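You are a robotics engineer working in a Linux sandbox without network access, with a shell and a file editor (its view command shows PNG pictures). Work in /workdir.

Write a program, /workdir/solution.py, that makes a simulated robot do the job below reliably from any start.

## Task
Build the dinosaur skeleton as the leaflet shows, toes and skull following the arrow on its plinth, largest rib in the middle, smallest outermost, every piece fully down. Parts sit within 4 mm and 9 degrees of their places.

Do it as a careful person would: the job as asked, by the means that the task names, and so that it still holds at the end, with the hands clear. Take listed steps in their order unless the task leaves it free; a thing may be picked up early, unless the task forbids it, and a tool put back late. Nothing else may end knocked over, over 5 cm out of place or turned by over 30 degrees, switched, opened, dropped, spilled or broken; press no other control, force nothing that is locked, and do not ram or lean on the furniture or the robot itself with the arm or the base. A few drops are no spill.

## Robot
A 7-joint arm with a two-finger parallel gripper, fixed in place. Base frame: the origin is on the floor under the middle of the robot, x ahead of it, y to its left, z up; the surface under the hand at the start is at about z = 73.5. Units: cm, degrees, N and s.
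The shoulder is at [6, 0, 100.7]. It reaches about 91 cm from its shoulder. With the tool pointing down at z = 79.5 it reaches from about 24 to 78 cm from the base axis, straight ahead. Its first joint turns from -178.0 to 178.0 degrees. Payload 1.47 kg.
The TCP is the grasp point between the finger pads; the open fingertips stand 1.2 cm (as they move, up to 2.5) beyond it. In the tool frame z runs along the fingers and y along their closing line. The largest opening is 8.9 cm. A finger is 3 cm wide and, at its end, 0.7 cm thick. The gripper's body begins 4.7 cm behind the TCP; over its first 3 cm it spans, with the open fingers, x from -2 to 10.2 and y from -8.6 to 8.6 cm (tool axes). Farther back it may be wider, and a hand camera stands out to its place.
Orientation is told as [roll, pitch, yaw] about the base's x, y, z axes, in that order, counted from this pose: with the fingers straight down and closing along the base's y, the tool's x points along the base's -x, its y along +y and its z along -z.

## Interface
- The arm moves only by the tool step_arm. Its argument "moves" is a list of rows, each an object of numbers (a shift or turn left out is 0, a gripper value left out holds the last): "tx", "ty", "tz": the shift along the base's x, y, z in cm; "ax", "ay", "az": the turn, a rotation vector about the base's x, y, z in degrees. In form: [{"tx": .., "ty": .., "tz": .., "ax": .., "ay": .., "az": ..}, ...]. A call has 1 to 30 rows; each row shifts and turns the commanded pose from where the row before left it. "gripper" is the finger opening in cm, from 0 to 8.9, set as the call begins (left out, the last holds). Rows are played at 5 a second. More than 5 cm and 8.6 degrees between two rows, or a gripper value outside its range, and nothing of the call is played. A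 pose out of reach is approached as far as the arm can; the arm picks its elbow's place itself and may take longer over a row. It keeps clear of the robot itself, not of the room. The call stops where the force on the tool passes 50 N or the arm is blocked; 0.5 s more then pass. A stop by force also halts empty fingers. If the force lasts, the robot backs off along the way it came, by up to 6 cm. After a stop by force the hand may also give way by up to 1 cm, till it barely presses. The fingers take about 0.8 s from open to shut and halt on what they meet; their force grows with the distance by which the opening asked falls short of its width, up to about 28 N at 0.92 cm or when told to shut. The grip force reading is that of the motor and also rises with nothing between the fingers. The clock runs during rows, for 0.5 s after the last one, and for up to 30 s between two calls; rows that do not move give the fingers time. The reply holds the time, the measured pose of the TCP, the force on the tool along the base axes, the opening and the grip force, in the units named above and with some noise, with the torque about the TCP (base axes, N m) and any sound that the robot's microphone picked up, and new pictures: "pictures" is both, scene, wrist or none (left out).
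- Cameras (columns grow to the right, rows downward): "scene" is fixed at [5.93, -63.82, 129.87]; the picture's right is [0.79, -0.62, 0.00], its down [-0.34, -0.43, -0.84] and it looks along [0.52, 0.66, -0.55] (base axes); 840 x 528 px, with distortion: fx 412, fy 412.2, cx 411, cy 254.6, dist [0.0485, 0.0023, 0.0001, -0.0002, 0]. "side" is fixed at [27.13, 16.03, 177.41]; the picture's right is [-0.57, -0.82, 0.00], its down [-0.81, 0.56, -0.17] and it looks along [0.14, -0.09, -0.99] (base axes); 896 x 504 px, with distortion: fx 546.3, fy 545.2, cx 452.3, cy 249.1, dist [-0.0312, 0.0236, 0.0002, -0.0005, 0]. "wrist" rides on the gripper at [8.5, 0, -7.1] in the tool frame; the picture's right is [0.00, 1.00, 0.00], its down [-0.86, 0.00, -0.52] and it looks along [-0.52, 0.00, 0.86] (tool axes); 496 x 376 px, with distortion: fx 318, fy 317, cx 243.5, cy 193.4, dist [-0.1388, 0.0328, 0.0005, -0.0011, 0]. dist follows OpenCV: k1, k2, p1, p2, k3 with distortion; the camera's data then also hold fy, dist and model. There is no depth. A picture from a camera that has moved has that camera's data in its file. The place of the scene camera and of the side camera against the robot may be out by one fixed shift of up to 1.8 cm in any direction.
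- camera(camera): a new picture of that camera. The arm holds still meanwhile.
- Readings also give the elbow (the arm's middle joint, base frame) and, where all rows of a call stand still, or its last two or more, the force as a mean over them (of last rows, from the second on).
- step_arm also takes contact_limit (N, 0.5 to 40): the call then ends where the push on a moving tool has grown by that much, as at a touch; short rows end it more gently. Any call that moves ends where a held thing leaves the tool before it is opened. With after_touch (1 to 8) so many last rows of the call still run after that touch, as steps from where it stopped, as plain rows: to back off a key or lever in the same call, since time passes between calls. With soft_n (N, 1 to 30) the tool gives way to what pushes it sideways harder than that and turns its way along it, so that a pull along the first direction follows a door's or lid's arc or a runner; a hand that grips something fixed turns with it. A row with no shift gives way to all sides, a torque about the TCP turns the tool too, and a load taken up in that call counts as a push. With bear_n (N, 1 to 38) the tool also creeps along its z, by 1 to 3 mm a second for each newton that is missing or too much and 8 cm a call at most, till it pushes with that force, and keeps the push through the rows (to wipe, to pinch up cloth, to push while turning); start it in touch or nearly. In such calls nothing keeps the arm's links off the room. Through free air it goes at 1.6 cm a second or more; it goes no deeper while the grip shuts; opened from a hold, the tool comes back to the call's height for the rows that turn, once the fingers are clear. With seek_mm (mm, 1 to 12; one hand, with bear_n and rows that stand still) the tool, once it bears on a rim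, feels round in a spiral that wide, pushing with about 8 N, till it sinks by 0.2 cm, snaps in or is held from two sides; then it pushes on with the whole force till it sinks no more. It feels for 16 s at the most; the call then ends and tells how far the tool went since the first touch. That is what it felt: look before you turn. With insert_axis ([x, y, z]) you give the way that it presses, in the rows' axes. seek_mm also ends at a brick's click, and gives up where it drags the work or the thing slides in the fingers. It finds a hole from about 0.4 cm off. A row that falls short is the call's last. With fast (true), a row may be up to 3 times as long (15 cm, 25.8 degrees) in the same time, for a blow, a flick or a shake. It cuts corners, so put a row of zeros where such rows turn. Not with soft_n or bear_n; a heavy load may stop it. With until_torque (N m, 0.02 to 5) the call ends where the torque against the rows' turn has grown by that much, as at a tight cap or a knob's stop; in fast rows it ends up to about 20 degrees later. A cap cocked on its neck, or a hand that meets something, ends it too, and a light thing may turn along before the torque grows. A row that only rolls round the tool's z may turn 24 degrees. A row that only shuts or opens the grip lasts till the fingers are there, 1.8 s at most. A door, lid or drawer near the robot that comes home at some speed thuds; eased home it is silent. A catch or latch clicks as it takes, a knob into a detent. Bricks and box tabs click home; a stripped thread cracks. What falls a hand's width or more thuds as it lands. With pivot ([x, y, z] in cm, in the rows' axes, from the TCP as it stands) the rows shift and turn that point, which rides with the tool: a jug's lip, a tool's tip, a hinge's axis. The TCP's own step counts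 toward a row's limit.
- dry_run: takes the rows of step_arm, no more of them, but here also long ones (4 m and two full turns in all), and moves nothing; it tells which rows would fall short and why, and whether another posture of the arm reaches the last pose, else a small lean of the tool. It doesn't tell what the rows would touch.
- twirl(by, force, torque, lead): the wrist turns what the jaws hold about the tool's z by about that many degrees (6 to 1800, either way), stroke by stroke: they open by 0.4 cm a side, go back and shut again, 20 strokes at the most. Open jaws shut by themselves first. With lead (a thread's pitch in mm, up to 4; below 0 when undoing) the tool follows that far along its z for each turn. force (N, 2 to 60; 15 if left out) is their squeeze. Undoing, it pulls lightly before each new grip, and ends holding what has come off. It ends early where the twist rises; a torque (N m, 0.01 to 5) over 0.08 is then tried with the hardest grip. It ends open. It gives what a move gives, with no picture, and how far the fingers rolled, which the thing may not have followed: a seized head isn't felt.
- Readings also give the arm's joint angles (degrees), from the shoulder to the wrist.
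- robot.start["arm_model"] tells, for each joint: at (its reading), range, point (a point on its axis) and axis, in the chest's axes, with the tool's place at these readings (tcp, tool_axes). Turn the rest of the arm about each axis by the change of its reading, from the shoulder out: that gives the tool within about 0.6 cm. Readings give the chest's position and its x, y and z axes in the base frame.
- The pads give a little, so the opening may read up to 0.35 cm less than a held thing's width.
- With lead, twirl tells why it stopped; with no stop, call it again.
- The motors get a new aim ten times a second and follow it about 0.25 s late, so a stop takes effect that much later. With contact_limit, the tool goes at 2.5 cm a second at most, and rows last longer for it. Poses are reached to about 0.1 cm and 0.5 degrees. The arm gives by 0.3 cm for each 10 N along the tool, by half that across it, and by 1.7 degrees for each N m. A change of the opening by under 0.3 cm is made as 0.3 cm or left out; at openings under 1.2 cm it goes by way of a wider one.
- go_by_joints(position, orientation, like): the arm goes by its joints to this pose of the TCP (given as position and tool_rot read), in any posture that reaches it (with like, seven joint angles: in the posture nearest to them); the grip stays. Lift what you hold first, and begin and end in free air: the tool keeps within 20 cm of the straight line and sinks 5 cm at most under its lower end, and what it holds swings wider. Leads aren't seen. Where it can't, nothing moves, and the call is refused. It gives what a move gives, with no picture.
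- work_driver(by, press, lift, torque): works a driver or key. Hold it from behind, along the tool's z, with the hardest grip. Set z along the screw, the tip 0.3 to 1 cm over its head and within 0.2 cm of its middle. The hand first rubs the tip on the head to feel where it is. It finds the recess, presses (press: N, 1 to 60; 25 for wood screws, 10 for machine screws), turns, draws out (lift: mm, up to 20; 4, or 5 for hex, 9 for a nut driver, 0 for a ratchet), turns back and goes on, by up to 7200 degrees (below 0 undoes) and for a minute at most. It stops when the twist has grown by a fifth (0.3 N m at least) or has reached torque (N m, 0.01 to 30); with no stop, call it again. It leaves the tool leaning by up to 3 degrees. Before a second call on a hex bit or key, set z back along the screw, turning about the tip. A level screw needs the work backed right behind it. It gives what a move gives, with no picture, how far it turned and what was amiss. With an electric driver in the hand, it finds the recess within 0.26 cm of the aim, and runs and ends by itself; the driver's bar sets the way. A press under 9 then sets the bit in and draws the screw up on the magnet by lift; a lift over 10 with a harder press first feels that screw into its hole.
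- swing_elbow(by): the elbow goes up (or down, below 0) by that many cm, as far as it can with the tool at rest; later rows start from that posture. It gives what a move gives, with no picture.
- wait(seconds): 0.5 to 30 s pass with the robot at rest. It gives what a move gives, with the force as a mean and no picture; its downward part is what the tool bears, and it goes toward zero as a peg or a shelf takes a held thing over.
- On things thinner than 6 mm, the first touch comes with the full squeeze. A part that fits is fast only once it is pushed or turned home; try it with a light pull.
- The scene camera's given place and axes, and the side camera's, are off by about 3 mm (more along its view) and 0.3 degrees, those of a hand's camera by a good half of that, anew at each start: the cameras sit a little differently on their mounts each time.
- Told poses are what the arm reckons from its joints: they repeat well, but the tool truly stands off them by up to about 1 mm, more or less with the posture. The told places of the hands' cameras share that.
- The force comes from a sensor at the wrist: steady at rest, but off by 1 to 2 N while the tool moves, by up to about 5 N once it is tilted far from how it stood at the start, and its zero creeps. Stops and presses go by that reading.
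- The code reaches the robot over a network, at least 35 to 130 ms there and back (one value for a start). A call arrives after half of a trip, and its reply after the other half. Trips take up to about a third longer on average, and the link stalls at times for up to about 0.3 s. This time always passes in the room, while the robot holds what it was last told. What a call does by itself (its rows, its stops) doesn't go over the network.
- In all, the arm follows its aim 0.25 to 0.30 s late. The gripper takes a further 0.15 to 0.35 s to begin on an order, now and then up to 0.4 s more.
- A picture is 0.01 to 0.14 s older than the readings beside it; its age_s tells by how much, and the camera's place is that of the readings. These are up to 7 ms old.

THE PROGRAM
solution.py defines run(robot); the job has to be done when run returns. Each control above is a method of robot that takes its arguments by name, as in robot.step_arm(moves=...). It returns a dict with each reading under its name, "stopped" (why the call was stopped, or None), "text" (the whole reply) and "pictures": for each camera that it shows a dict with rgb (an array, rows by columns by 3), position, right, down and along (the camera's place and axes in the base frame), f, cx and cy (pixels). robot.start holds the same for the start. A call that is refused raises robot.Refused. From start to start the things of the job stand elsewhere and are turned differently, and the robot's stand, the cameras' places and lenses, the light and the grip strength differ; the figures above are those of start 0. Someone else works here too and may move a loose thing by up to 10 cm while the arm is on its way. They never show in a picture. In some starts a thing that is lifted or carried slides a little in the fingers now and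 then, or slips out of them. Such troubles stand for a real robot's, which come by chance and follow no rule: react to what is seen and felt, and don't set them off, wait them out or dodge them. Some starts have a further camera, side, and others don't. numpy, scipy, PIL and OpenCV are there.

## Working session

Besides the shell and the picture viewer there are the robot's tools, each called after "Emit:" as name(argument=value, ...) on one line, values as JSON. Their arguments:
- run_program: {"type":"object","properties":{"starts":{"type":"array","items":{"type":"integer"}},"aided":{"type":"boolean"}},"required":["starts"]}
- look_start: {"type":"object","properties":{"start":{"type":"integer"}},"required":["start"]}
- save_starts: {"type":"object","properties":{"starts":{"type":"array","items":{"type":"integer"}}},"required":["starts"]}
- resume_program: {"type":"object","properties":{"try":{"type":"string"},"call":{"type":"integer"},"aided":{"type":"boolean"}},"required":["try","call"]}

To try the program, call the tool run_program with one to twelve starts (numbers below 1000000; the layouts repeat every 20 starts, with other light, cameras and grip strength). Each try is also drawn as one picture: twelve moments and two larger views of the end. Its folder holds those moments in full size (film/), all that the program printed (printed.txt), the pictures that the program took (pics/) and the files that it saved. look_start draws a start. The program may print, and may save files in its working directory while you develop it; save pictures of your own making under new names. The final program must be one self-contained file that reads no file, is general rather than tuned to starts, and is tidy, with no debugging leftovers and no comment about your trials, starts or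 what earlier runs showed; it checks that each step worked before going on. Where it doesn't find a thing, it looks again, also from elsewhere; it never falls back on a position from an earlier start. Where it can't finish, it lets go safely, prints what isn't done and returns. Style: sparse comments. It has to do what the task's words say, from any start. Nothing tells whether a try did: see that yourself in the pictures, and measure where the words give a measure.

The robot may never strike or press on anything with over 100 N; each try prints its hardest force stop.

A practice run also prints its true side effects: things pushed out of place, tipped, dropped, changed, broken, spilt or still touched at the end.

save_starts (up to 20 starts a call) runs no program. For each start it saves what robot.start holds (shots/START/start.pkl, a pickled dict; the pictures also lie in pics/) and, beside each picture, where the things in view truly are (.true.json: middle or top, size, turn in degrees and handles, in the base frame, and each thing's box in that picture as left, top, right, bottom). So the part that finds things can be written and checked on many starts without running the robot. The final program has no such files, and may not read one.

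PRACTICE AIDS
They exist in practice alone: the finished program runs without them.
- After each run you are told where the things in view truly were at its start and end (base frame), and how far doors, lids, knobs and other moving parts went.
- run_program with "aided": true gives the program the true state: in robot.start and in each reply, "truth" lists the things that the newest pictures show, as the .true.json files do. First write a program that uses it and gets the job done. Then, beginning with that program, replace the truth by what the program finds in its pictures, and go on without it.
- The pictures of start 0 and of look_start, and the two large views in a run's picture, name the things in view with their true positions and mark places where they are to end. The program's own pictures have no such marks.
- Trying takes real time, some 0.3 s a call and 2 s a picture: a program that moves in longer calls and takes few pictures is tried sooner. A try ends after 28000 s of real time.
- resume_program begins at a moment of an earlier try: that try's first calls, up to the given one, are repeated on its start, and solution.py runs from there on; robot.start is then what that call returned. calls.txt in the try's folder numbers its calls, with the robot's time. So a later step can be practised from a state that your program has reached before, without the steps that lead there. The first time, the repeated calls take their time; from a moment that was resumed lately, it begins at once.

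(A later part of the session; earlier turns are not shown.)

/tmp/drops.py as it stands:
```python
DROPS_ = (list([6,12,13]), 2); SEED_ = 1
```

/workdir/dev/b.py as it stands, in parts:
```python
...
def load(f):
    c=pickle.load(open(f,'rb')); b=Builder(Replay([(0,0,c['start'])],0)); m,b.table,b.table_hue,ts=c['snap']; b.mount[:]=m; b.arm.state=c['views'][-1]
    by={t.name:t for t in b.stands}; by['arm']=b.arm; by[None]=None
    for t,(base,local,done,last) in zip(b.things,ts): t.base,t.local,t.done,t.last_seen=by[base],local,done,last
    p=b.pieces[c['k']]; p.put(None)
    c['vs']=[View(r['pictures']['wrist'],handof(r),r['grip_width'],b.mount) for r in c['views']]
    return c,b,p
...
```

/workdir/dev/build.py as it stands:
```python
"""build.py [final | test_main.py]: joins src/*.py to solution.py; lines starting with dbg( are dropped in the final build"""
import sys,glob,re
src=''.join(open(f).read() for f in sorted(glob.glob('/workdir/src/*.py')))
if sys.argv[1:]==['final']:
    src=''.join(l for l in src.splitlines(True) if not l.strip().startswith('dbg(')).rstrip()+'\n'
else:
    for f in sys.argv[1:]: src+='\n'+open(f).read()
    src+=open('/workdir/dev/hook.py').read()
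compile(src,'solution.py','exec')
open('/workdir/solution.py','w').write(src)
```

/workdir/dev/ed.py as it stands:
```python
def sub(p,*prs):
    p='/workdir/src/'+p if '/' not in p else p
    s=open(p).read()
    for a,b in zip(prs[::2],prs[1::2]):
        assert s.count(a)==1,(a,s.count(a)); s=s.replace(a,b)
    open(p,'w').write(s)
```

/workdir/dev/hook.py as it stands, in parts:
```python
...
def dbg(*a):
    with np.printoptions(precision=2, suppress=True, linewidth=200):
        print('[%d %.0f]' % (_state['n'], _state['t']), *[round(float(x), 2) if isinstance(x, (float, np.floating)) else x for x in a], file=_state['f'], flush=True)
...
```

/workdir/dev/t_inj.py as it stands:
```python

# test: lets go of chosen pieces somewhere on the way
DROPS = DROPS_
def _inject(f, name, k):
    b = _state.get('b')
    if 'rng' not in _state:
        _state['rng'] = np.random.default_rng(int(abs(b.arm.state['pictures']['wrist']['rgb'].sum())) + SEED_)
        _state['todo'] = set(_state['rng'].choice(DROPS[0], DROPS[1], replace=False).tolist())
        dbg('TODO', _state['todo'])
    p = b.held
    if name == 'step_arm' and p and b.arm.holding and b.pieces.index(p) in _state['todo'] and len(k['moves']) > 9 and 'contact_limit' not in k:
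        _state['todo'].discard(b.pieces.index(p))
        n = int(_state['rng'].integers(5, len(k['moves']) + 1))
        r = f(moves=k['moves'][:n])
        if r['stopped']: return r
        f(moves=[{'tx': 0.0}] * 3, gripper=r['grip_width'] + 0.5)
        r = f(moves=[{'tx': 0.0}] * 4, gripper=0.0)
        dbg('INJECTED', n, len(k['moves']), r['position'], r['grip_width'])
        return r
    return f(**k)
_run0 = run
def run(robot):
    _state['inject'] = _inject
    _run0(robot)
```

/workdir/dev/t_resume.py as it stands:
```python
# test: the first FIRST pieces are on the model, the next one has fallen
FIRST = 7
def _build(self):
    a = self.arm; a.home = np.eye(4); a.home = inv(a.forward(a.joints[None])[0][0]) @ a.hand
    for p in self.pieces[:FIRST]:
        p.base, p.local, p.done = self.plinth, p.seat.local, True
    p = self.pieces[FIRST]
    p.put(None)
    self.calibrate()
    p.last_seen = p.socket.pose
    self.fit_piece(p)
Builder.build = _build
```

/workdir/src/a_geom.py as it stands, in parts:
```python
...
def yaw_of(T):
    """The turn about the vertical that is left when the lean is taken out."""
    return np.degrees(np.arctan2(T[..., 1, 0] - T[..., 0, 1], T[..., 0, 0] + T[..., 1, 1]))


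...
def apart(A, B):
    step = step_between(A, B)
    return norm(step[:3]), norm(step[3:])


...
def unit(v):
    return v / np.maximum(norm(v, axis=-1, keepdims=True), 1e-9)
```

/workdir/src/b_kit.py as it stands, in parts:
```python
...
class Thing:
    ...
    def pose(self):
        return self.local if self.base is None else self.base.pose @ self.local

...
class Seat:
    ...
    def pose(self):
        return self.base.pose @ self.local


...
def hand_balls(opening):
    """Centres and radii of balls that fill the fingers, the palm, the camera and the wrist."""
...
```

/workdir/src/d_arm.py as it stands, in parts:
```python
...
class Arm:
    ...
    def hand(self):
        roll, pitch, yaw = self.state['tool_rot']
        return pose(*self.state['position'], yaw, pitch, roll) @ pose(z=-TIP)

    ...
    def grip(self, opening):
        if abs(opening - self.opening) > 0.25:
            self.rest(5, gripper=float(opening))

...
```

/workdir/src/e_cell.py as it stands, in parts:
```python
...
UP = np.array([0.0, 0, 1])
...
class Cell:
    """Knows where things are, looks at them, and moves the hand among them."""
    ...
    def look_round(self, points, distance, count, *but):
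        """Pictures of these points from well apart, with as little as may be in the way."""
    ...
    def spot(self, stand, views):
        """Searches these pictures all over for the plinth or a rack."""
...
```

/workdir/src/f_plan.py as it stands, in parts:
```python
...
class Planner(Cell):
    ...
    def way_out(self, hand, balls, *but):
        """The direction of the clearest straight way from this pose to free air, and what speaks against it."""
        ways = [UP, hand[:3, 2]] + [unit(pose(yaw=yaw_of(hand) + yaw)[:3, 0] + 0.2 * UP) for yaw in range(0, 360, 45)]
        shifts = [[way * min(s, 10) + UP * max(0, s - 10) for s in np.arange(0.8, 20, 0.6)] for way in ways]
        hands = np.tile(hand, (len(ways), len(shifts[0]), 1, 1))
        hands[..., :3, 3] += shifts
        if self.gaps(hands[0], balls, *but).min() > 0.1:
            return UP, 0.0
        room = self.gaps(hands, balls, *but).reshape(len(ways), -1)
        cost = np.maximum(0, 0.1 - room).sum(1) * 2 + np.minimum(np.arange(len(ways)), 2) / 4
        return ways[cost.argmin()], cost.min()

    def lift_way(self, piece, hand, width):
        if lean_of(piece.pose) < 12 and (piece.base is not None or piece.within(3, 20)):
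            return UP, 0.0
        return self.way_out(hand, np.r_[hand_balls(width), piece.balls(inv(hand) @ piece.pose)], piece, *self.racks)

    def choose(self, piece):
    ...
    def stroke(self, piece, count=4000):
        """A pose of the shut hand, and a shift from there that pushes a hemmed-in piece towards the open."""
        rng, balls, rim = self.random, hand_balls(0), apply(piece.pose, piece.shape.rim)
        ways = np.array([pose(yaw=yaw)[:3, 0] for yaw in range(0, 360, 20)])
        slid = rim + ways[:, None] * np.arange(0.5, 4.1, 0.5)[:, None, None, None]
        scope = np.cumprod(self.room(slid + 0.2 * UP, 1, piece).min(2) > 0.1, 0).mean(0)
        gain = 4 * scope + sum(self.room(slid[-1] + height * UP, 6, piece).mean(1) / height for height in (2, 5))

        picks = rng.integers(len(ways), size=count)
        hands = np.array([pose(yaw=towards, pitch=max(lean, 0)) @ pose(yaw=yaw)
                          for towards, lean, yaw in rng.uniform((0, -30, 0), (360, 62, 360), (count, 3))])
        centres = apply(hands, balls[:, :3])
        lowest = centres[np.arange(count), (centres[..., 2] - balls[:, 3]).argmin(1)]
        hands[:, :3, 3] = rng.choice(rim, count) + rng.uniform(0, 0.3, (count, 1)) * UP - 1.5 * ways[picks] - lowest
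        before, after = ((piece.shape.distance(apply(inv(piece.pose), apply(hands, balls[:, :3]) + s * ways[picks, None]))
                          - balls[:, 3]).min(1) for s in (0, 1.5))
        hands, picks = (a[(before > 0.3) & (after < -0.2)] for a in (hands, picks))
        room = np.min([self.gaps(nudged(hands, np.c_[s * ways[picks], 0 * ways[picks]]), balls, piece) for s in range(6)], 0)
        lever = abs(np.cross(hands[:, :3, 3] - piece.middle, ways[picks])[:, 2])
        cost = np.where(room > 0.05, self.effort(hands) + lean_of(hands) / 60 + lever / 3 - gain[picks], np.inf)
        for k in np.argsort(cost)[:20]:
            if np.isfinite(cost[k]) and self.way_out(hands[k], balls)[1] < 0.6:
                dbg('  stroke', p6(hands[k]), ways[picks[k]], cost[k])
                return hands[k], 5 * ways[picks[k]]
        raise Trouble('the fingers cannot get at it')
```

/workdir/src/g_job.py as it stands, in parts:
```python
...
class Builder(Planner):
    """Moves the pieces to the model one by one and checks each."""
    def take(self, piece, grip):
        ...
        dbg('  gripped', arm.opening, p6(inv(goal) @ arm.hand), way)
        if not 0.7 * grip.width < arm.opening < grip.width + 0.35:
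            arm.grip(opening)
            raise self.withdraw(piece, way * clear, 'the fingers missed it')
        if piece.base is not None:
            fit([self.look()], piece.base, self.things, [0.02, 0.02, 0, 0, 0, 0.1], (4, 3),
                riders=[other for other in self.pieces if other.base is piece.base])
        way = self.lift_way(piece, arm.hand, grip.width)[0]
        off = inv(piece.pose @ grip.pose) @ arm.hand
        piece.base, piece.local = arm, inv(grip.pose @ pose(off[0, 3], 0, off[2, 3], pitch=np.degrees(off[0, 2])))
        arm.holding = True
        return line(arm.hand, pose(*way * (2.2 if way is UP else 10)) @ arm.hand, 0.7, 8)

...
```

```bash
cd /workdir && printf 'def run(robot):\n    print(robot.start["position"], robot.start["tool_rot"], robot.start["ft_force"], robot.start["grip_width"])\n' > solution.py; sed -n '254,268p' runs/033_start404/calls.txt; wc -l runs/033_start404/calls.txt; python3 - <<'EOF'
import pickle
L=pickle.load(open('/workdir/runs/033_start404/rec.pkl','rb'))
for i,(n,k,r) in enumerate(L):
    if i>44 and not isinstance(r,str) and r.get('truth'):
        print(i,str([x for x in r['truth'] if 'skull' in str(x) or 'large' in str(x)])[:330])
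EOF
```

```text
254 519.1 s step_arm
255 527.2 s step_arm
256 529.6 s step_arm
257 532.7 s go_by_joints
258 535.2 s step_arm
259 536.0 s step_arm
260 540.6 s step_arm
261 541.4 s step_arm
262 543.5 s step_arm
263 550.3 s step_arm
264 551.5 s step_arm
265 552.3 s step_arm
266 553.7 s step_arm
267 556.5 s step_arm
268 557.4 s step_arm
281 runs/033_start404/calls.txt
45 [{'name': 'large rib', 'centre': [53.7, 15.8, 77.6], 'size': [0.5, 8.2, 8.8], 'yaw': -51.0, 'tilt': 44, 'foot_top_z': [74.3, 80.9]}, {'name': 'skull', 'centre': [69.3, 15.2, 77.0], 'size': [5.2, 1.5, 2.6], 'yaw': -51.0, 'tilt': 4, 'foot_top_z': [75.5, 78.4]}]
46 [{'name': 'large rib', 'centre': [53.7, 15.8, 77.6], 'size': [0.5, 8.2, 8.8], 'yaw': -51.0, 'tilt': 44, 'foot_top_z': [74.3, 80.9]}, {'name': 'skull', 'centre': [69.3, 15.2, 77.0], 'size': [5.2, 1.5, 2.6], 'yaw': -51.0, 'tilt': 4, 'foot_top_z': [75.5, 78.4]}]
47 [{'name': 'large rib', 'centre': [53.7, 15.8, 77.6], 'size': [0.5, 8.2, 8.8], 'yaw': -51.0, 'tilt': 44, 'foot_top_z': [74.3, 80.9]}, {'name': 'skull', 'centre': [69.3, 15.2, 77.0], 'size': [5.2, 1.5, 2.6], 'yaw': -51.0, 'tilt': 4, 'foot_top_z': [75.5, 78.4]}]
48 [{'name': 'large rib', 'centre': [53.7, 15.8, 77.6], 'size': [0.5, 8.2, 8.8], 'yaw': -51.0, 'tilt': 44, 'foot_top_z': [74.3, 80.9]}, {'name': 'skull', 'centre': [69.3, 15.2, 77.0], 'size': [5.2, 1.5, 2.6], 'yaw': -51.0, 'tilt': 4, 'foot_top_z': [75.5, 78.4]}]
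49 [{'name': 'large rib', 'centre': [53.7, 15.8, 77.6], 'size': [0.5, 8.2, 8.8], 'yaw': -51.0, 'tilt': 44, 'foot_top_z': [74.3, 80.9]}, {'name': 'skull', 'centre': [69.3, 15.2, 77.0], 'size': [5.2, 1.5, 2.6], 'yaw': -51.0, 'tilt': 4, 'foot_top_z': [75.5, 78.4]}]
50 [{'name': 'large rib', 'centre': [53.7, 15.8, 77.6], 'size': [0.5, 8.2, 8.8], 'yaw': -51.0, 'tilt': 44, 'foot_top_z': [74.3, 80.9]}, {'name': 'skull', 'centre': [69.3, 15.2, 77.0], 'size': [5.2, 1.5, 2.6], 'yaw': -51.0, 'tilt': 4, 'foot_top_z': [75.5, 78.4]}]
51 [{'name': 'large rib', 'centre': [53.7, 15.8, 77.6], 'size': [0.5, 8.2, 8.8], 'yaw': -51.0, 'tilt': 44, 'foot_top_z': [74.3, 80.9]}, {'name': 'skull', 'centre': [69.3, 15.2, 77.0], 'size': [5.2, 1.5, 2.6], 'yaw': -51.0, 'tilt': 4, 'foot_top_z': [75.5, 78.4]}]
52 [{'name': 'large rib', 'centre': [53.7, 15.8, 77.6], 'size': [0.5, 8.2, 8.8], 'yaw': -51.0, 'tilt': 44, 'foot_top_z': [74.3, 80.9]}, {'name': 'skull', 'centre': [69.3, 15.2, 77.0], 'size': [5.2, 1.5, 2.6], 'yaw': -51.0, 'tilt': 4, 'foot_top_z': [75.5, 78.4]}]
53 [{'name': 'large rib', 'centre': [53.7, 15.8, 77.6], 'size': [0.5, 8.2, 8.8], 'yaw': -51.0, 'tilt': 44, 'foot_top_z': [74.3, 80.9]}, {'name': 'skull', 'centre': [69.3, 15.2, 77.0], 'size': [5.2, 1.5, 2.6], 'yaw': -51.0, 'tilt': 4, 'foot_top_z': [75.5, 78.4]}]
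54 [{'name': 'large rib', 'centre': [53.7, 15.8, 77.6], 'size': [0.5, 8.2, 8.8], 'yaw': -51.0, 'tilt': 44, 'foot_top_z': [74.3, 80.9]}, {'name': 'skull', 'centre': [69.3, 15.2, 77.0], 'size': [5.2, 1.5, 2.6], 'yaw': -51.0, 'tilt': 4, 'foot_top_z': [75.5, 78.4]}]
55 [{'name': 'large rib', 'centre': [53.7, 15.8, 77.6], 'size': [0.5, 8.2, 8.8], 'yaw': -51.0, 'tilt': 44, 'foot_top_z': [74.3, 80.9]}, {'name': 'skull', 'centre': [69.3, 15.2, 77.0], 'size': [5.2, 1.5, 2.6], 'yaw': -51.0, 'tilt': 4, 'foot_top_z': [75.5, 78.4]}]
56 [{'name': 'large rib', 'centre': [53.7, 15.8, 77.6], 'size': [0.5, 8.2, 8.8], 'yaw': -51.0, 'tilt': 44, 'foot_top_z': [74.3, 80.9]}, {'name': 'skull', 'centre': [69.3, 15.2, 77.0], 'size': [5.2, 1.5, 2.6], 'yaw': -51.0, 'tilt': 4, 'foot_top_z': [75.5, 78.4]}]
57 [{'name': 'large rib', 'centre': [53.7, 15.8, 77.6], 'size': [0.5, 8.2, 8.8], 'yaw': -51.0, 'tilt': 44, 'foot_top_z': [74.3, 80.9]}, {'name': 'skull', 'centre': [69.3, 15.2, 77.0], 'size': [5.2, 1.5, 2.6], 'yaw': -51.0, 'tilt': 4, 'foot_top_z': [75.5, 78.4]}]
58 [{'name': 'large rib', 'centre': [53.7, 15.8, 77.6], 'size': [0.5, 8.2, 8.8], 'yaw': -51.0, 'tilt': 44, 'foot_top_z': [74.3, 80.9]}, {'name': 'skull', 'centre': [69.3, 15.2, 77.0], 'size': [5.2, 1.5, 2.6], 'yaw': -51.0, 'tilt': 4, 'foot_top_z': [75.5, 78.4]}]
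59 [{'name': 'large rib', 'centre': [53.7, 15.8, 77.6], 'size': [0.5, 8.2, 8.8], 'yaw': -52.0, 'tilt': 45, 'foot_top_z': [74.3, 80.9]}, {'name': 'skull', 'centre': [69.3, 15.2, 77.0], 'size': [5.2, 1.5, 2.6], 'yaw': -51.0, 'tilt': 4, 'foot_top_z': [75.5, 78.4]}]
60 [{'name': 'large rib', 'centre': [43.0, 30.0, 95.2], 'size': [0.5, 8.2, 8.8], 'yaw': -82.0, 'tilt': 7, 'foot_top_z': [90.7, 99.8]}, {'name': 'skull', 'centre': [72.6, 10.4, 77.0], 'size': [5.2, 1.5, 2.6], 'yaw': -51.0, 'tilt': 4, 'foot_top_z': [75.5, 78.4]}]
61 [{'name': 'large rib', 'centre': [40.4, 33.6, 91.0], 'size': [0.5, 8.2, 8.8], 'yaw': -84.0, 'tilt': 1, 'foot_top_z': [86.5, 95.5]}, {'name': 'skull', 'centre': [72.6, 10.4, 77.0], 'size': [5.2, 1.5, 2.6], 'yaw': -51.0, 'tilt': 4, 'foot_top_z': [75.5, 78.4]}]
62 [{'name': 'large rib', 'centre': [40.4, 33.6, 91.0], 'size': [0.5, 8.2, 8.8], 'yaw': -84.0, 'tilt': 1, 'foot_top_z': [86.5, 95.5]}, {'name': 'skull', 'centre': [72.6, 10.4, 77.0], 'size': [5.2, 1.5, 2.6], 'yaw': -51.0, 'tilt': 4, 'foot_top_z': [75.5, 78.4]}]
63 [{'name': 'large rib', 'centre': [40.3, 35.7, 90.9], 'size': [0.5, 8.2, 8.8], 'yaw': -84.0, 'tilt': 1, 'foot_top_z': [86.4, 95.4]}, {'name': 'skull', 'centre': [72.6, 10.4, 77.0], 'size': [5.2, 1.5, 2.6], 'yaw': -51.0, 'tilt': 4, 'foot_top_z': [75.5, 78.4]}]
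64 [{'name': 'large rib', 'centre': [40.2, 35.7, 85.7], 'size': [0.5, 8.2, 8.8], 'yaw': -84.0, 'tilt': 1, 'foot_top_z': [81.2, 90.2]}, {'name': 'skull', 'centre': [72.6, 10.4, 77.0], 'size': [5.2, 1.5, 2.6], 'yaw': -51.0, 'tilt': 4, 'foot_top_z': [75.5, 78.4]}]
65 [{'name': 'large rib', 'centre': [40.2, 35.7, 85.8], 'size': [0.5, 8.2, 8.8], 'yaw': -84.0, 'tilt': 1, 'foot_top_z': [81.3, 90.3]}, {'name': 'skull', 'centre': [72.6, 10.4, 77.0], 'size': [5.2, 1.5, 2.6], 'yaw': -51.0, 'tilt': 4, 'foot_top_z': [75.5, 78.4]}]
66 [{'name': 'large rib', 'centre': [40.2, 35.6, 85.8], 'size': [0.5, 8.2, 8.8], 'yaw': -84.0, 'tilt': 1, 'foot_top_z': [81.3, 90.3]}, {'name': 'skull', 'centre': [72.6, 10.4, 77.0], 'size': [5.2, 1.5, 2.6], 'yaw': -51.0, 'tilt': 4, 'foot_top_z': [75.5, 78.4]}]
67 [{'name': 'large rib', 'centre': [40.3, 35.7, 85.8], 'size': [0.5, 8.2, 8.8], 'yaw': -84.0, 'tilt': 1, 'foot_top_z': [81.3, 90.3]}, {'name': 'skull', 'centre': [72.6, 10.4, 77.0], 'size': [5.2, 1.5, 2.6], 'yaw': -51.0, 'tilt': 4, 'foot_top_z': [75.5, 78.4]}]
68 [{'name': 'large rib', 'centre': [40.2, 35.6, 85.8], 'size': [0.5, 8.2, 8.8], 'yaw': -85.0, 'tilt': 1, 'foot_top_z': [81.3, 90.3]}, {'name': 'skull', 'centre': [72.6, 10.4, 77.0], 'size': [5.2, 1.5, 2.6], 'yaw': -51.0, 'tilt': 4, 'foot_top_z': [75.5, 78.4]}]
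69 [{'name': 'large rib', 'centre': [40.2, 35.6, 83.1], 'size': [0.5, 8.2, 8.8], 'yaw': -85.0, 'tilt': 1, 'foot_top_z': [78.6, 87.5]}, {'name': 'skull', 'centre': [72.6, 10.4, 77.0], 'size': [5.2, 1.5, 2.6], 'yaw': -51.0, 'tilt': 4, 'foot_top_z': [75.5, 78.4]}]
70 [{'name': 'large rib', 'centre': [40.2, 35.6, 83.1], 'size': [0.5, 8.2, 8.8], 'yaw': -85.0, 'tilt': 0, 'foot_top_z': [78.7, 87.5]}, {'name': 'skull', 'centre': [72.6, 10.4, 77.0], 'size': [5.2, 1.5, 2.6], 'yaw': -51.0, 'tilt': 4, 'foot_top_z': [75.5, 78.4]}]
71 [{'name': 'large rib', 'centre': [40.2, 35.6, 83.1], 'size': [0.5, 8.2, 8.8], 'yaw': -85.0, 'tilt': 0, 'foot_top_z': [78.7, 87.5]}, {'name': 'skull', 'centre': [72.6, 10.4, 77.0], 'size': [5.2, 1.5, 2.6], 'yaw': -51.0, 'tilt': 4, 'foot_top_z': [75.5, 78.4]}]
72 [{'name': 'large rib', 'centre': [40.2, 35.6, 83.1], 'size': [0.5, 8.2, 8.8], 'yaw': -85.0, 'tilt': 0, 'foot_top_z': [78.7, 87.5]}, {'name': 'skull', 'centre': [72.6, 10.4, 77.0], 'size': [5.2, 1.5, 2.6], 'yaw': -51.0, 'tilt': 4, 'foot_top_z': [75.5, 78.4]}]
73 [{'name': 'large rib', 'centre': [40.2, 35.6, 83.1], 'size': [0.5, 8.2, 8.8], 'yaw': -85.0, 'tilt': 0, 'foot_top_z': [78.7, 87.5]}, {'name': 'skull', 'centre': [72.6, 10.4, 77.0], 'size': [5.2, 1.5, 2.6], 'yaw': -51.0, 'tilt': 4, 'foot_top_z': [75.5, 78.4]}]
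74 [{'name': 'large rib', 'centre': [40.2, 35.6, 83.1], 'size': [0.5, 8.2, 8.8], 'yaw': -85.0, 'tilt': 0, 'foot_top_z': [78.7, 87.5]}, {'name': 'skull', 'centre': [72.6, 10.4, 77.0], 'size': [5.2, 1.5, 2.6], 'yaw': -51.0, 'tilt': 4, 'foot_top_z': [75.5, 78.4]}]
75 [{'name': 'large rib', 'centre': [40.2, 35.6, 83.1], 'size': [0.5, 8.2, 8.8], 'yaw': -85.0, 'tilt': 0, 'foot_top_z': [78.7, 87.5]}, {'name': 'skull', 'centre': [72.6, 10.4, 77.0], 'size': [5.2, 1.5, 2.6], 'yaw': -51.0, 'tilt': 4, 'foot_top_z': [75.5, 78.4]}]
76 [{'name': 'large rib', 'centre': [40.2, 35.6, 83.1], 'size': [0.5, 8.2, 8.8], 'yaw': -85.0, 'tilt': 0, 'foot_top_z': [78.7, 87.5]}, {'name': 'skull', 'centre': [72.6, 10.4, 77.0], 'size': [5.2, 1.5, 2.6], 'yaw': -51.0, 'tilt': 4, 'foot_top_z': [75.5, 78.4]}]
77 [{'name': 'large rib', 'centre': [40.2, 35.6, 83.1], 'size': [0.5, 8.2, 8.8], 'yaw': -85.0, 'tilt': 0, 'foot_top_z': [78.7, 87.5]}, {'name': 'skull', 'centre': [72.6, 10.4, 77.0], 'size': [5.2, 1.5, 2.6], 'yaw': -51.0, 'tilt': 4, 'foot_top_z': [75.5, 78.4]}]
78 [{'name': 'large rib', 'centre': [40.2, 35.6, 83.1], 'size': [0.5, 8.2, 8.8], 'yaw': -85.0, 'tilt': 0, 'foot_top_z': [78.7, 87.5]}, {'name': 'skull', 'centre': [72.6, 10.4, 77.0], 'size': [5.2, 1.5, 2.6], 'yaw': -51.0, 'tilt': 4, 'foot_top_z': [75.5, 78.4]}]
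```

```bash
cd /workdir && python3 - <<'EOF'
import pickle
L=pickle.load(open('/workdir/runs/033_start404/rec.pkl','rb'))
rows=L[60][1]['moves']
open('solution.py','w').write('ROWS=%r\n'%rows+'''
def run(robot):
    for i in range(0,30,2):
        r=robot.step_arm(moves=ROWS[i:i+2])
        t={x['name']:x for x in r['truth']}
        print(i+2,r['time_s'],r['position'],r['ft_force'],t['large rib']['foot_top_z'],t['skull']['centre'])
''')
EOF
```

```text
(no output)
```

Emit:
resume_program(try="033_start404", call=262, aided=true)

```text
start 404: the program ran to its end; ended at 561 s after 15 calls; force stops 0; side effects: dino rib is still touched; picture: runs/034_start404/film.png
truly, at the start (base frame, cm): dinosaur plinth middle [40.2, 35.5, 74.5], turned -85.0 degrees; thin leg middle [7.4, 44.5, 78.8], turned -46.0 degrees; thin leg middle [12.4, 49.4, 78.8], turned -46.0 degrees; thick leg middle [17.6, 54.1, 78.8], turned -46.0 degrees; thick leg middle [22.6, 59.0, 78.8], turned -46.0 degrees; cross bar middle [60.1, 24.8, 75.6], turned -52.0 degrees; cross bar middle [64.4, 19.3, 75.6], turned -52.0 degrees; backbone middle [9.1, 57.7, 81.2], turned -136.0 degrees; small rib middle [44.6, 12.5, 77.6], turned -52.0 degrees; medium rib middle [53.3, 1.5, 78.1], turned -52.0 degrees; large rib middle [56.8, 13.2, 78.7], turned -52.0 degrees; medium rib middle [52.4, 18.7, 78.1], turned -52.0 degrees; small rib middle [48.9, 7.0, 77.6], turned -52.0 degrees; tail bone middle [59.2, 6.2, 76.1], turned -52.0 degrees; tail bone middle [64.2, 10.2, 76.1], turned -52.0 degrees; skull middle [69.3, 15.1, 77.0], turned -52.0 degrees
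truly, at the end (base frame, cm): dinosaur plinth middle [40.2, 35.5, 74.5], turned -85.0 degrees; thin leg middle [36.2, 42.4, 78.8], turned -85.0 degrees; thin leg middle [43.0, 43.0, 78.8], turned -85.0 degrees; thick leg middle [37.5, 28.3, 78.8], turned -85.0 degrees; thick leg middle [44.2, 28.9, 78.8], turned -85.0 degrees; cross bar middle [39.6, 42.5, 82.6], turned -85.0 degrees; cross bar middle [40.8, 28.6, 82.6], turned -85.0 degrees; backbone middle [40.3, 34.1, 86.4], turned -85.0 degrees; small rib middle [47.9, 8.0, 77.8], turned -52.0 degrees; medium rib middle [56.4, -3.1, 78.1], turned -52.0 degrees; large rib middle [43.0, 30.0, 95.4], turned -82.0 degrees; medium rib middle [55.8, 14.0, 78.1], turned -52.0 degrees; small rib middle [52.1, 2.4, 77.8], turned -52.0 degrees; tail bone middle [62.3, 1.5, 76.1], turned -52.0 degrees; tail bone middle [67.5, 5.4, 76.1], turned -52.0 degrees; skull middle [72.6, 10.2, 77.0], turned -52.0 degrees
2 544.5 [50.17, 13.43, 79.48] [0.1, 0.8, -1.2] [74.5, 81.1] [70.0, 14.2, 77.0]
4 545.5 [50.8, 12.34, 79.73] [-0.5, 1.0, -1.3] [74.7, 81.4] [70.7, 13.3, 77.0]
6 546.5 [51.58, 11.21, 79.97] [0.0, 0.6, -1.1] [75.0, 81.6] [71.5, 12.2, 77.0]
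8 547.6 [52.26, 10.19, 80.26] [-0.7, 1.0, -0.7] [75.3, 81.9] [72.1, 11.3, 77.0]
10 549.4 [52.93, 9.08, 80.5] [0.2, -0.1, -1.1] [75.5, 82.2] [72.6, 10.2, 77.0]
12 550.4 [53.69, 8.01, 80.77] [0.3, 0.2, -1.1] [75.8, 82.4] [72.6, 10.2, 77.0]
14 551.4 [54.37, 6.89, 81.01] [0.4, 0.3, -0.8] [76.0, 82.7] [72.6, 10.2, 77.0]
16 552.6 [54.66, 6.35, 84.71] [0.2, 0.1, -1.1] [79.8, 86.4] [72.6, 10.2, 77.0]
18 553.6 [53.46, 8.19, 88.28] [0.4, 0.1, -1.0] [83.2, 90.2] [72.6, 10.2, 77.0]
20 555.5 [51.09, 11.84, 88.4] [0.4, 0.2, -1.1] [83.0, 90.8] [72.6, 10.2, 77.0]
22 556.5 [48.47, 15.53, 88.9] [0.3, 0.1, -1.2] [83.2, 91.7] [72.6, 10.2, 77.0]
24 557.7 [46.09, 19.09, 91.92] [0.2, 0.0, -1.2] [85.9, 95.0] [72.6, 10.2, 77.0]
26 558.9 [43.61, 22.68, 92.03] [0.0, -0.3, -1.1] [85.7, 95.1] [72.6, 10.2, 77.0]
28 560.0 [41.21, 26.2, 97.36] [0.5, 0.0, -1.2] [90.8, 100.3] [72.6, 10.2, 77.0]
30 561.1 [38.69, 29.72, 97.43] [0.4, 0.3, -1.3] [90.7, 100.1] [72.6, 10.2, 77.0]
```

```bash
cd /workdir && python3 - <<'EOF'
exec(open('dev/ed.py').read())
sub('f_plan.py',
"""        ways = [UP, hand[:3, 2]] + [unit(pose(yaw=yaw_of(hand) + yaw)[:3, 0] + 0.2 * UP) for yaw in range(0, 360, 45)]
""",
"""        ways = [UP, hand[:3, 2]] + [unit(pose(yaw=yaw_of(hand) + yaw)[:3, 0] + slope * UP)
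                                    for slope in (3, 1, 0.2) for yaw in range(0, 360, 45)]
""",
"""        cost = np.maximum(0, 0.1 - room).sum(1) * 2 + np.minimum(np.arange(len(ways)), 2) / 4
""",
"""        cost = np.maximum(0, 0.1 - room).sum(1) * 2 + (np.minimum(np.arange(len(ways)), 2) + 1 - np.dot(ways, UP)) / 5
""",
"""        return self.way_out(hand, np.r_[hand_balls(width), piece.balls(inv(hand) @ piece.pose)], piece, *self.racks)
""",
"""        # The racks' sockets are modelled solid, yet they let a piece out upwards.
        balls = np.r_[hand_balls(width), piece.balls(inv(hand) @ piece.pose)]
        way, cost = self.way_out(hand, balls, piece, *self.racks)
        return (way, cost) if way is UP else self.way_out(hand, balls, piece)
""",
"return hands[k], 5 * ways[picks[k]]", "return hands[k], (2 + 3 * scope[picks[k]]) * ways[picks[k]]")
sub('g_job.py',
"""        off = inv(piece.pose @ grip.pose) @ arm.hand
""","""        dbg('  draw out', way, self.lift_way(piece, arm.hand, grip.width)[1]) if piece.base is None else 0
        off = inv(piece.pose @ grip.pose) @ arm.hand
""")
EOF
python3 dev/build.py dev/t_resume.py
```

```text
(no output)
```

Emit:
resume_program(try="028_start404", call=203, aided=true)

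```text
start 404: the program ran to its end; ended at 587 s after 76 calls; force stops 0; side effects: none; picture: runs/035_start404/film.png
truly, at the start (base frame, cm): dinosaur plinth middle [40.2, 35.5, 74.5], turned -85.0 degrees; thin leg middle [7.4, 44.5, 78.8], turned -46.0 degrees; thin leg middle [12.4, 49.4, 78.8], turned -46.0 degrees; thick leg middle [17.6, 54.1, 78.8], turned -46.0 degrees; thick leg middle [22.6, 59.0, 78.8], turned -46.0 degrees; cross bar middle [60.1, 24.8, 75.6], turned -52.0 degrees; cross bar middle [64.4, 19.3, 75.6], turned -52.0 degrees; backbone middle [9.1, 57.7, 81.2], turned -136.0 degrees; small rib middle [44.6, 12.5, 77.6], turned -52.0 degrees; medium rib middle [53.3, 1.5, 78.1], turned -52.0 degrees; large rib middle [56.8, 13.2, 78.7], turned -52.0 degrees; medium rib middle [52.4, 18.7, 78.1], turned -52.0 degrees; small rib middle [48.9, 7.0, 77.6], turned -52.0 degrees; tail bone middle [59.2, 6.2, 76.1], turned -52.0 degrees; tail bone middle [64.2, 10.2, 76.1], turned -52.0 degrees; skull middle [69.3, 15.1, 77.0], turned -52.0 degrees
truly, at the end (base frame, cm): dinosaur plinth middle [40.2, 35.5, 74.5], turned -85.0 degrees; thin leg middle [36.2, 42.4, 78.8], turned -85.0 degrees; thin leg middle [43.0, 43.0, 78.8], turned -85.0 degrees; thick leg middle [37.5, 28.3, 78.8], turned -85.0 degrees; thick leg middle [44.2, 28.9, 78.8], turned -85.0 degrees; cross bar middle [39.6, 42.5, 82.6], turned -85.0 degrees; cross bar middle [40.8, 28.6, 82.6], turned -85.0 degrees; backbone middle [40.4, 34.1, 86.4], turned -85.0 degrees; small rib middle [44.6, 12.4, 77.8], turned -51.0 degrees; medium rib middle [53.4, 1.5, 78.1], turned -51.0 degrees; large rib middle [40.2, 35.6, 83.1], turned -85.0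 degrees; medium rib middle [52.4, 18.6, 78.1], turned -51.0 degrees; small rib middle [49.0, 6.9, 77.8], turned -51.0 degrees; tail bone middle [59.2, 6.2, 76.1], turned -51.0 degrees; tail bone middle [64.3, 10.2, 76.1], turned -51.0 degrees; skull middle [69.3, 15.1, 77.0], turned -51.0 degrees
Not in place: medium rib, medium rib, small rib, small rib, tail bone, tail bone, skull
```

Emit:
resume_program(try="028_start405", call=243, aided=true)

```text
start 405: the program ran to its end; ended at 626 s after 73 calls; force stops 0; side effects: none; picture: runs/036_start405/film.png
truly, at the start (base frame, cm): dinosaur plinth middle [35.7, 26.3, 74.5], turned 117.0 degrees; thin leg middle [11.4, 42.7, 78.8], turned -53.0 degrees; thin leg middle [17.0, 46.9, 78.8], turned -53.0 degrees; thick leg middle [22.6, 51.0, 78.8], turned -53.0 degrees; thick leg middle [28.2, 55.2, 78.8], turned -53.0 degrees; cross bar middle [63.3, 19.6, 75.6], turned -50.0 degrees; cross bar middle [67.8, 14.2, 75.6], turned -50.0 degrees; backbone middle [14.6, 55.5, 81.2], turned -143.0 degrees; small rib middle [48.1, 6.9, 77.6], turned -50.0 degrees; medium rib middle [57.1, -3.9, 78.1], turned -50.0 degrees; large rib middle [60.3, 7.9, 78.7], turned -50.0 degrees; medium rib middle [55.8, 13.3, 78.1], turned -50.0 degrees; small rib middle [52.6, 1.5, 77.6], turned -50.0 degrees; tail bone middle [62.8, 1.0, 76.1], turned -50.0 degrees; tail bone middle [67.8, 5.1, 76.1], turned -50.0 degrees; skull middle [72.8, 10.1, 77.0], turned -50.0 degrees
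truly, at the end (base frame, cm): dinosaur plinth middle [35.7, 26.3, 74.5], turned 117.0 degrees; thin leg middle [42.0, 21.5, 78.8], turned 117.0 degrees; thin leg middle [36.0, 18.4, 78.8], turned 117.0 degrees; thick leg middle [35.5, 34.1, 78.8], turned 117.0 degrees; thick leg middle [29.5, 31.0, 78.8], turned 117.0 degrees; cross bar middle [38.9, 20.2, 82.6], turned -63.0 degrees; cross bar middle [32.5, 32.6, 82.6], turned -62.0 degrees; backbone middle [35.0, 27.7, 86.4], turned 117.0 degrees; small rib middle [48.3, 6.6, 77.8], turned -50.0 degrees; medium rib middle [57.2, -4.2, 78.1], turned -50.0 degrees; large rib middle [35.6, 26.4, 83.1], turned -62.0 degrees; medium rib middle [56.0, 13.0, 78.1], turned -50.0 degrees; small rib middle [52.7, 1.2, 77.8], turned -50.0 degrees; tail bone middle [63.0, 0.6, 76.1], turned -50.0 degrees; tail bone middle [68.0, 4.8, 76.1], turned -50.0 degrees; skull middle [73.0, 9.7, 77.0], turned -50.0 degrees
Not in place: medium rib, medium rib, small rib, small rib, tail bone, tail bone, skull
```

```bash
cd /workdir && for d in runs/035_* runs/036_*; do echo $d; cut -c1-200 $d/log.txt | grep -E "choose|gripped|TROUBLE|found|down|draw|cpu"; done
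```

```text
runs/035_start404
[51 522]   choose 54 3.12 after 0.25 grip [ -5.17   0.     3.13 180.   -15.     0.  ] 0.5 1.77 lean 45.95
[58 547]   gripped 0.48 [ 0.01  0.01  0.03 -0.14  0.27  0.04] [-0.22  0.68  0.7 ]
[58 547]   draw out [ 0.17 -0.27  0.95] 0.65
[67 567]   down -0.3 [ 0.1   0.09  0.02  0.1  -0.13 -0.1 ] False
[76 587] cpu 15.71
runs/036_start405
[49 564]   choose 51 3.19 after 0.25 grip [ -3.9    0.     2.19   0.   -15.     0.  ] 0.5 1.72 lean 46.29
[57 589]   gripped 0.48 [ 0.06  0.04  0.02 -0.01  0.24 -0.19] [-0.23  0.68  0.69]
[57 589]   draw out [-0.14 -0.69  0.71] 0.66
[64 608]   down -0.3 [-0.05 -0.02 -0.17  0.18 -0.04 -0.1 ] False
[73 626] cpu 14.73
```

```bash
cd /workdir && cat > dev/t_end.py <<'EOF'
# test: how far the stands have moved by the end
_cal, _bld = Cell.calibrate, Builder.build
def _cal2(s):
    _cal(s); s.first = [t.pose.copy() for t in s.stands]
def _bld2(s):
    _bld(s)
    for t in s.racks:
        s.spot(t, s.look_round(t.pose[:3, 3] + 2 * UP, 34, 2, *s.things))
    print('stands moved', [np.round(apart(a, t.pose), 1).tolist() for a, t in zip(s.first, s.stands)])
Cell.calibrate, Builder.build = _cal2, _bld2
EOF
echo "DROPS_ = (list(range(15)), 3); SEED_ = 7" > /tmp/drops.py; python3 dev/build.py /tmp/drops.py dev/t_inj.py dev/t_end.py
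```

```text
(no output)
```

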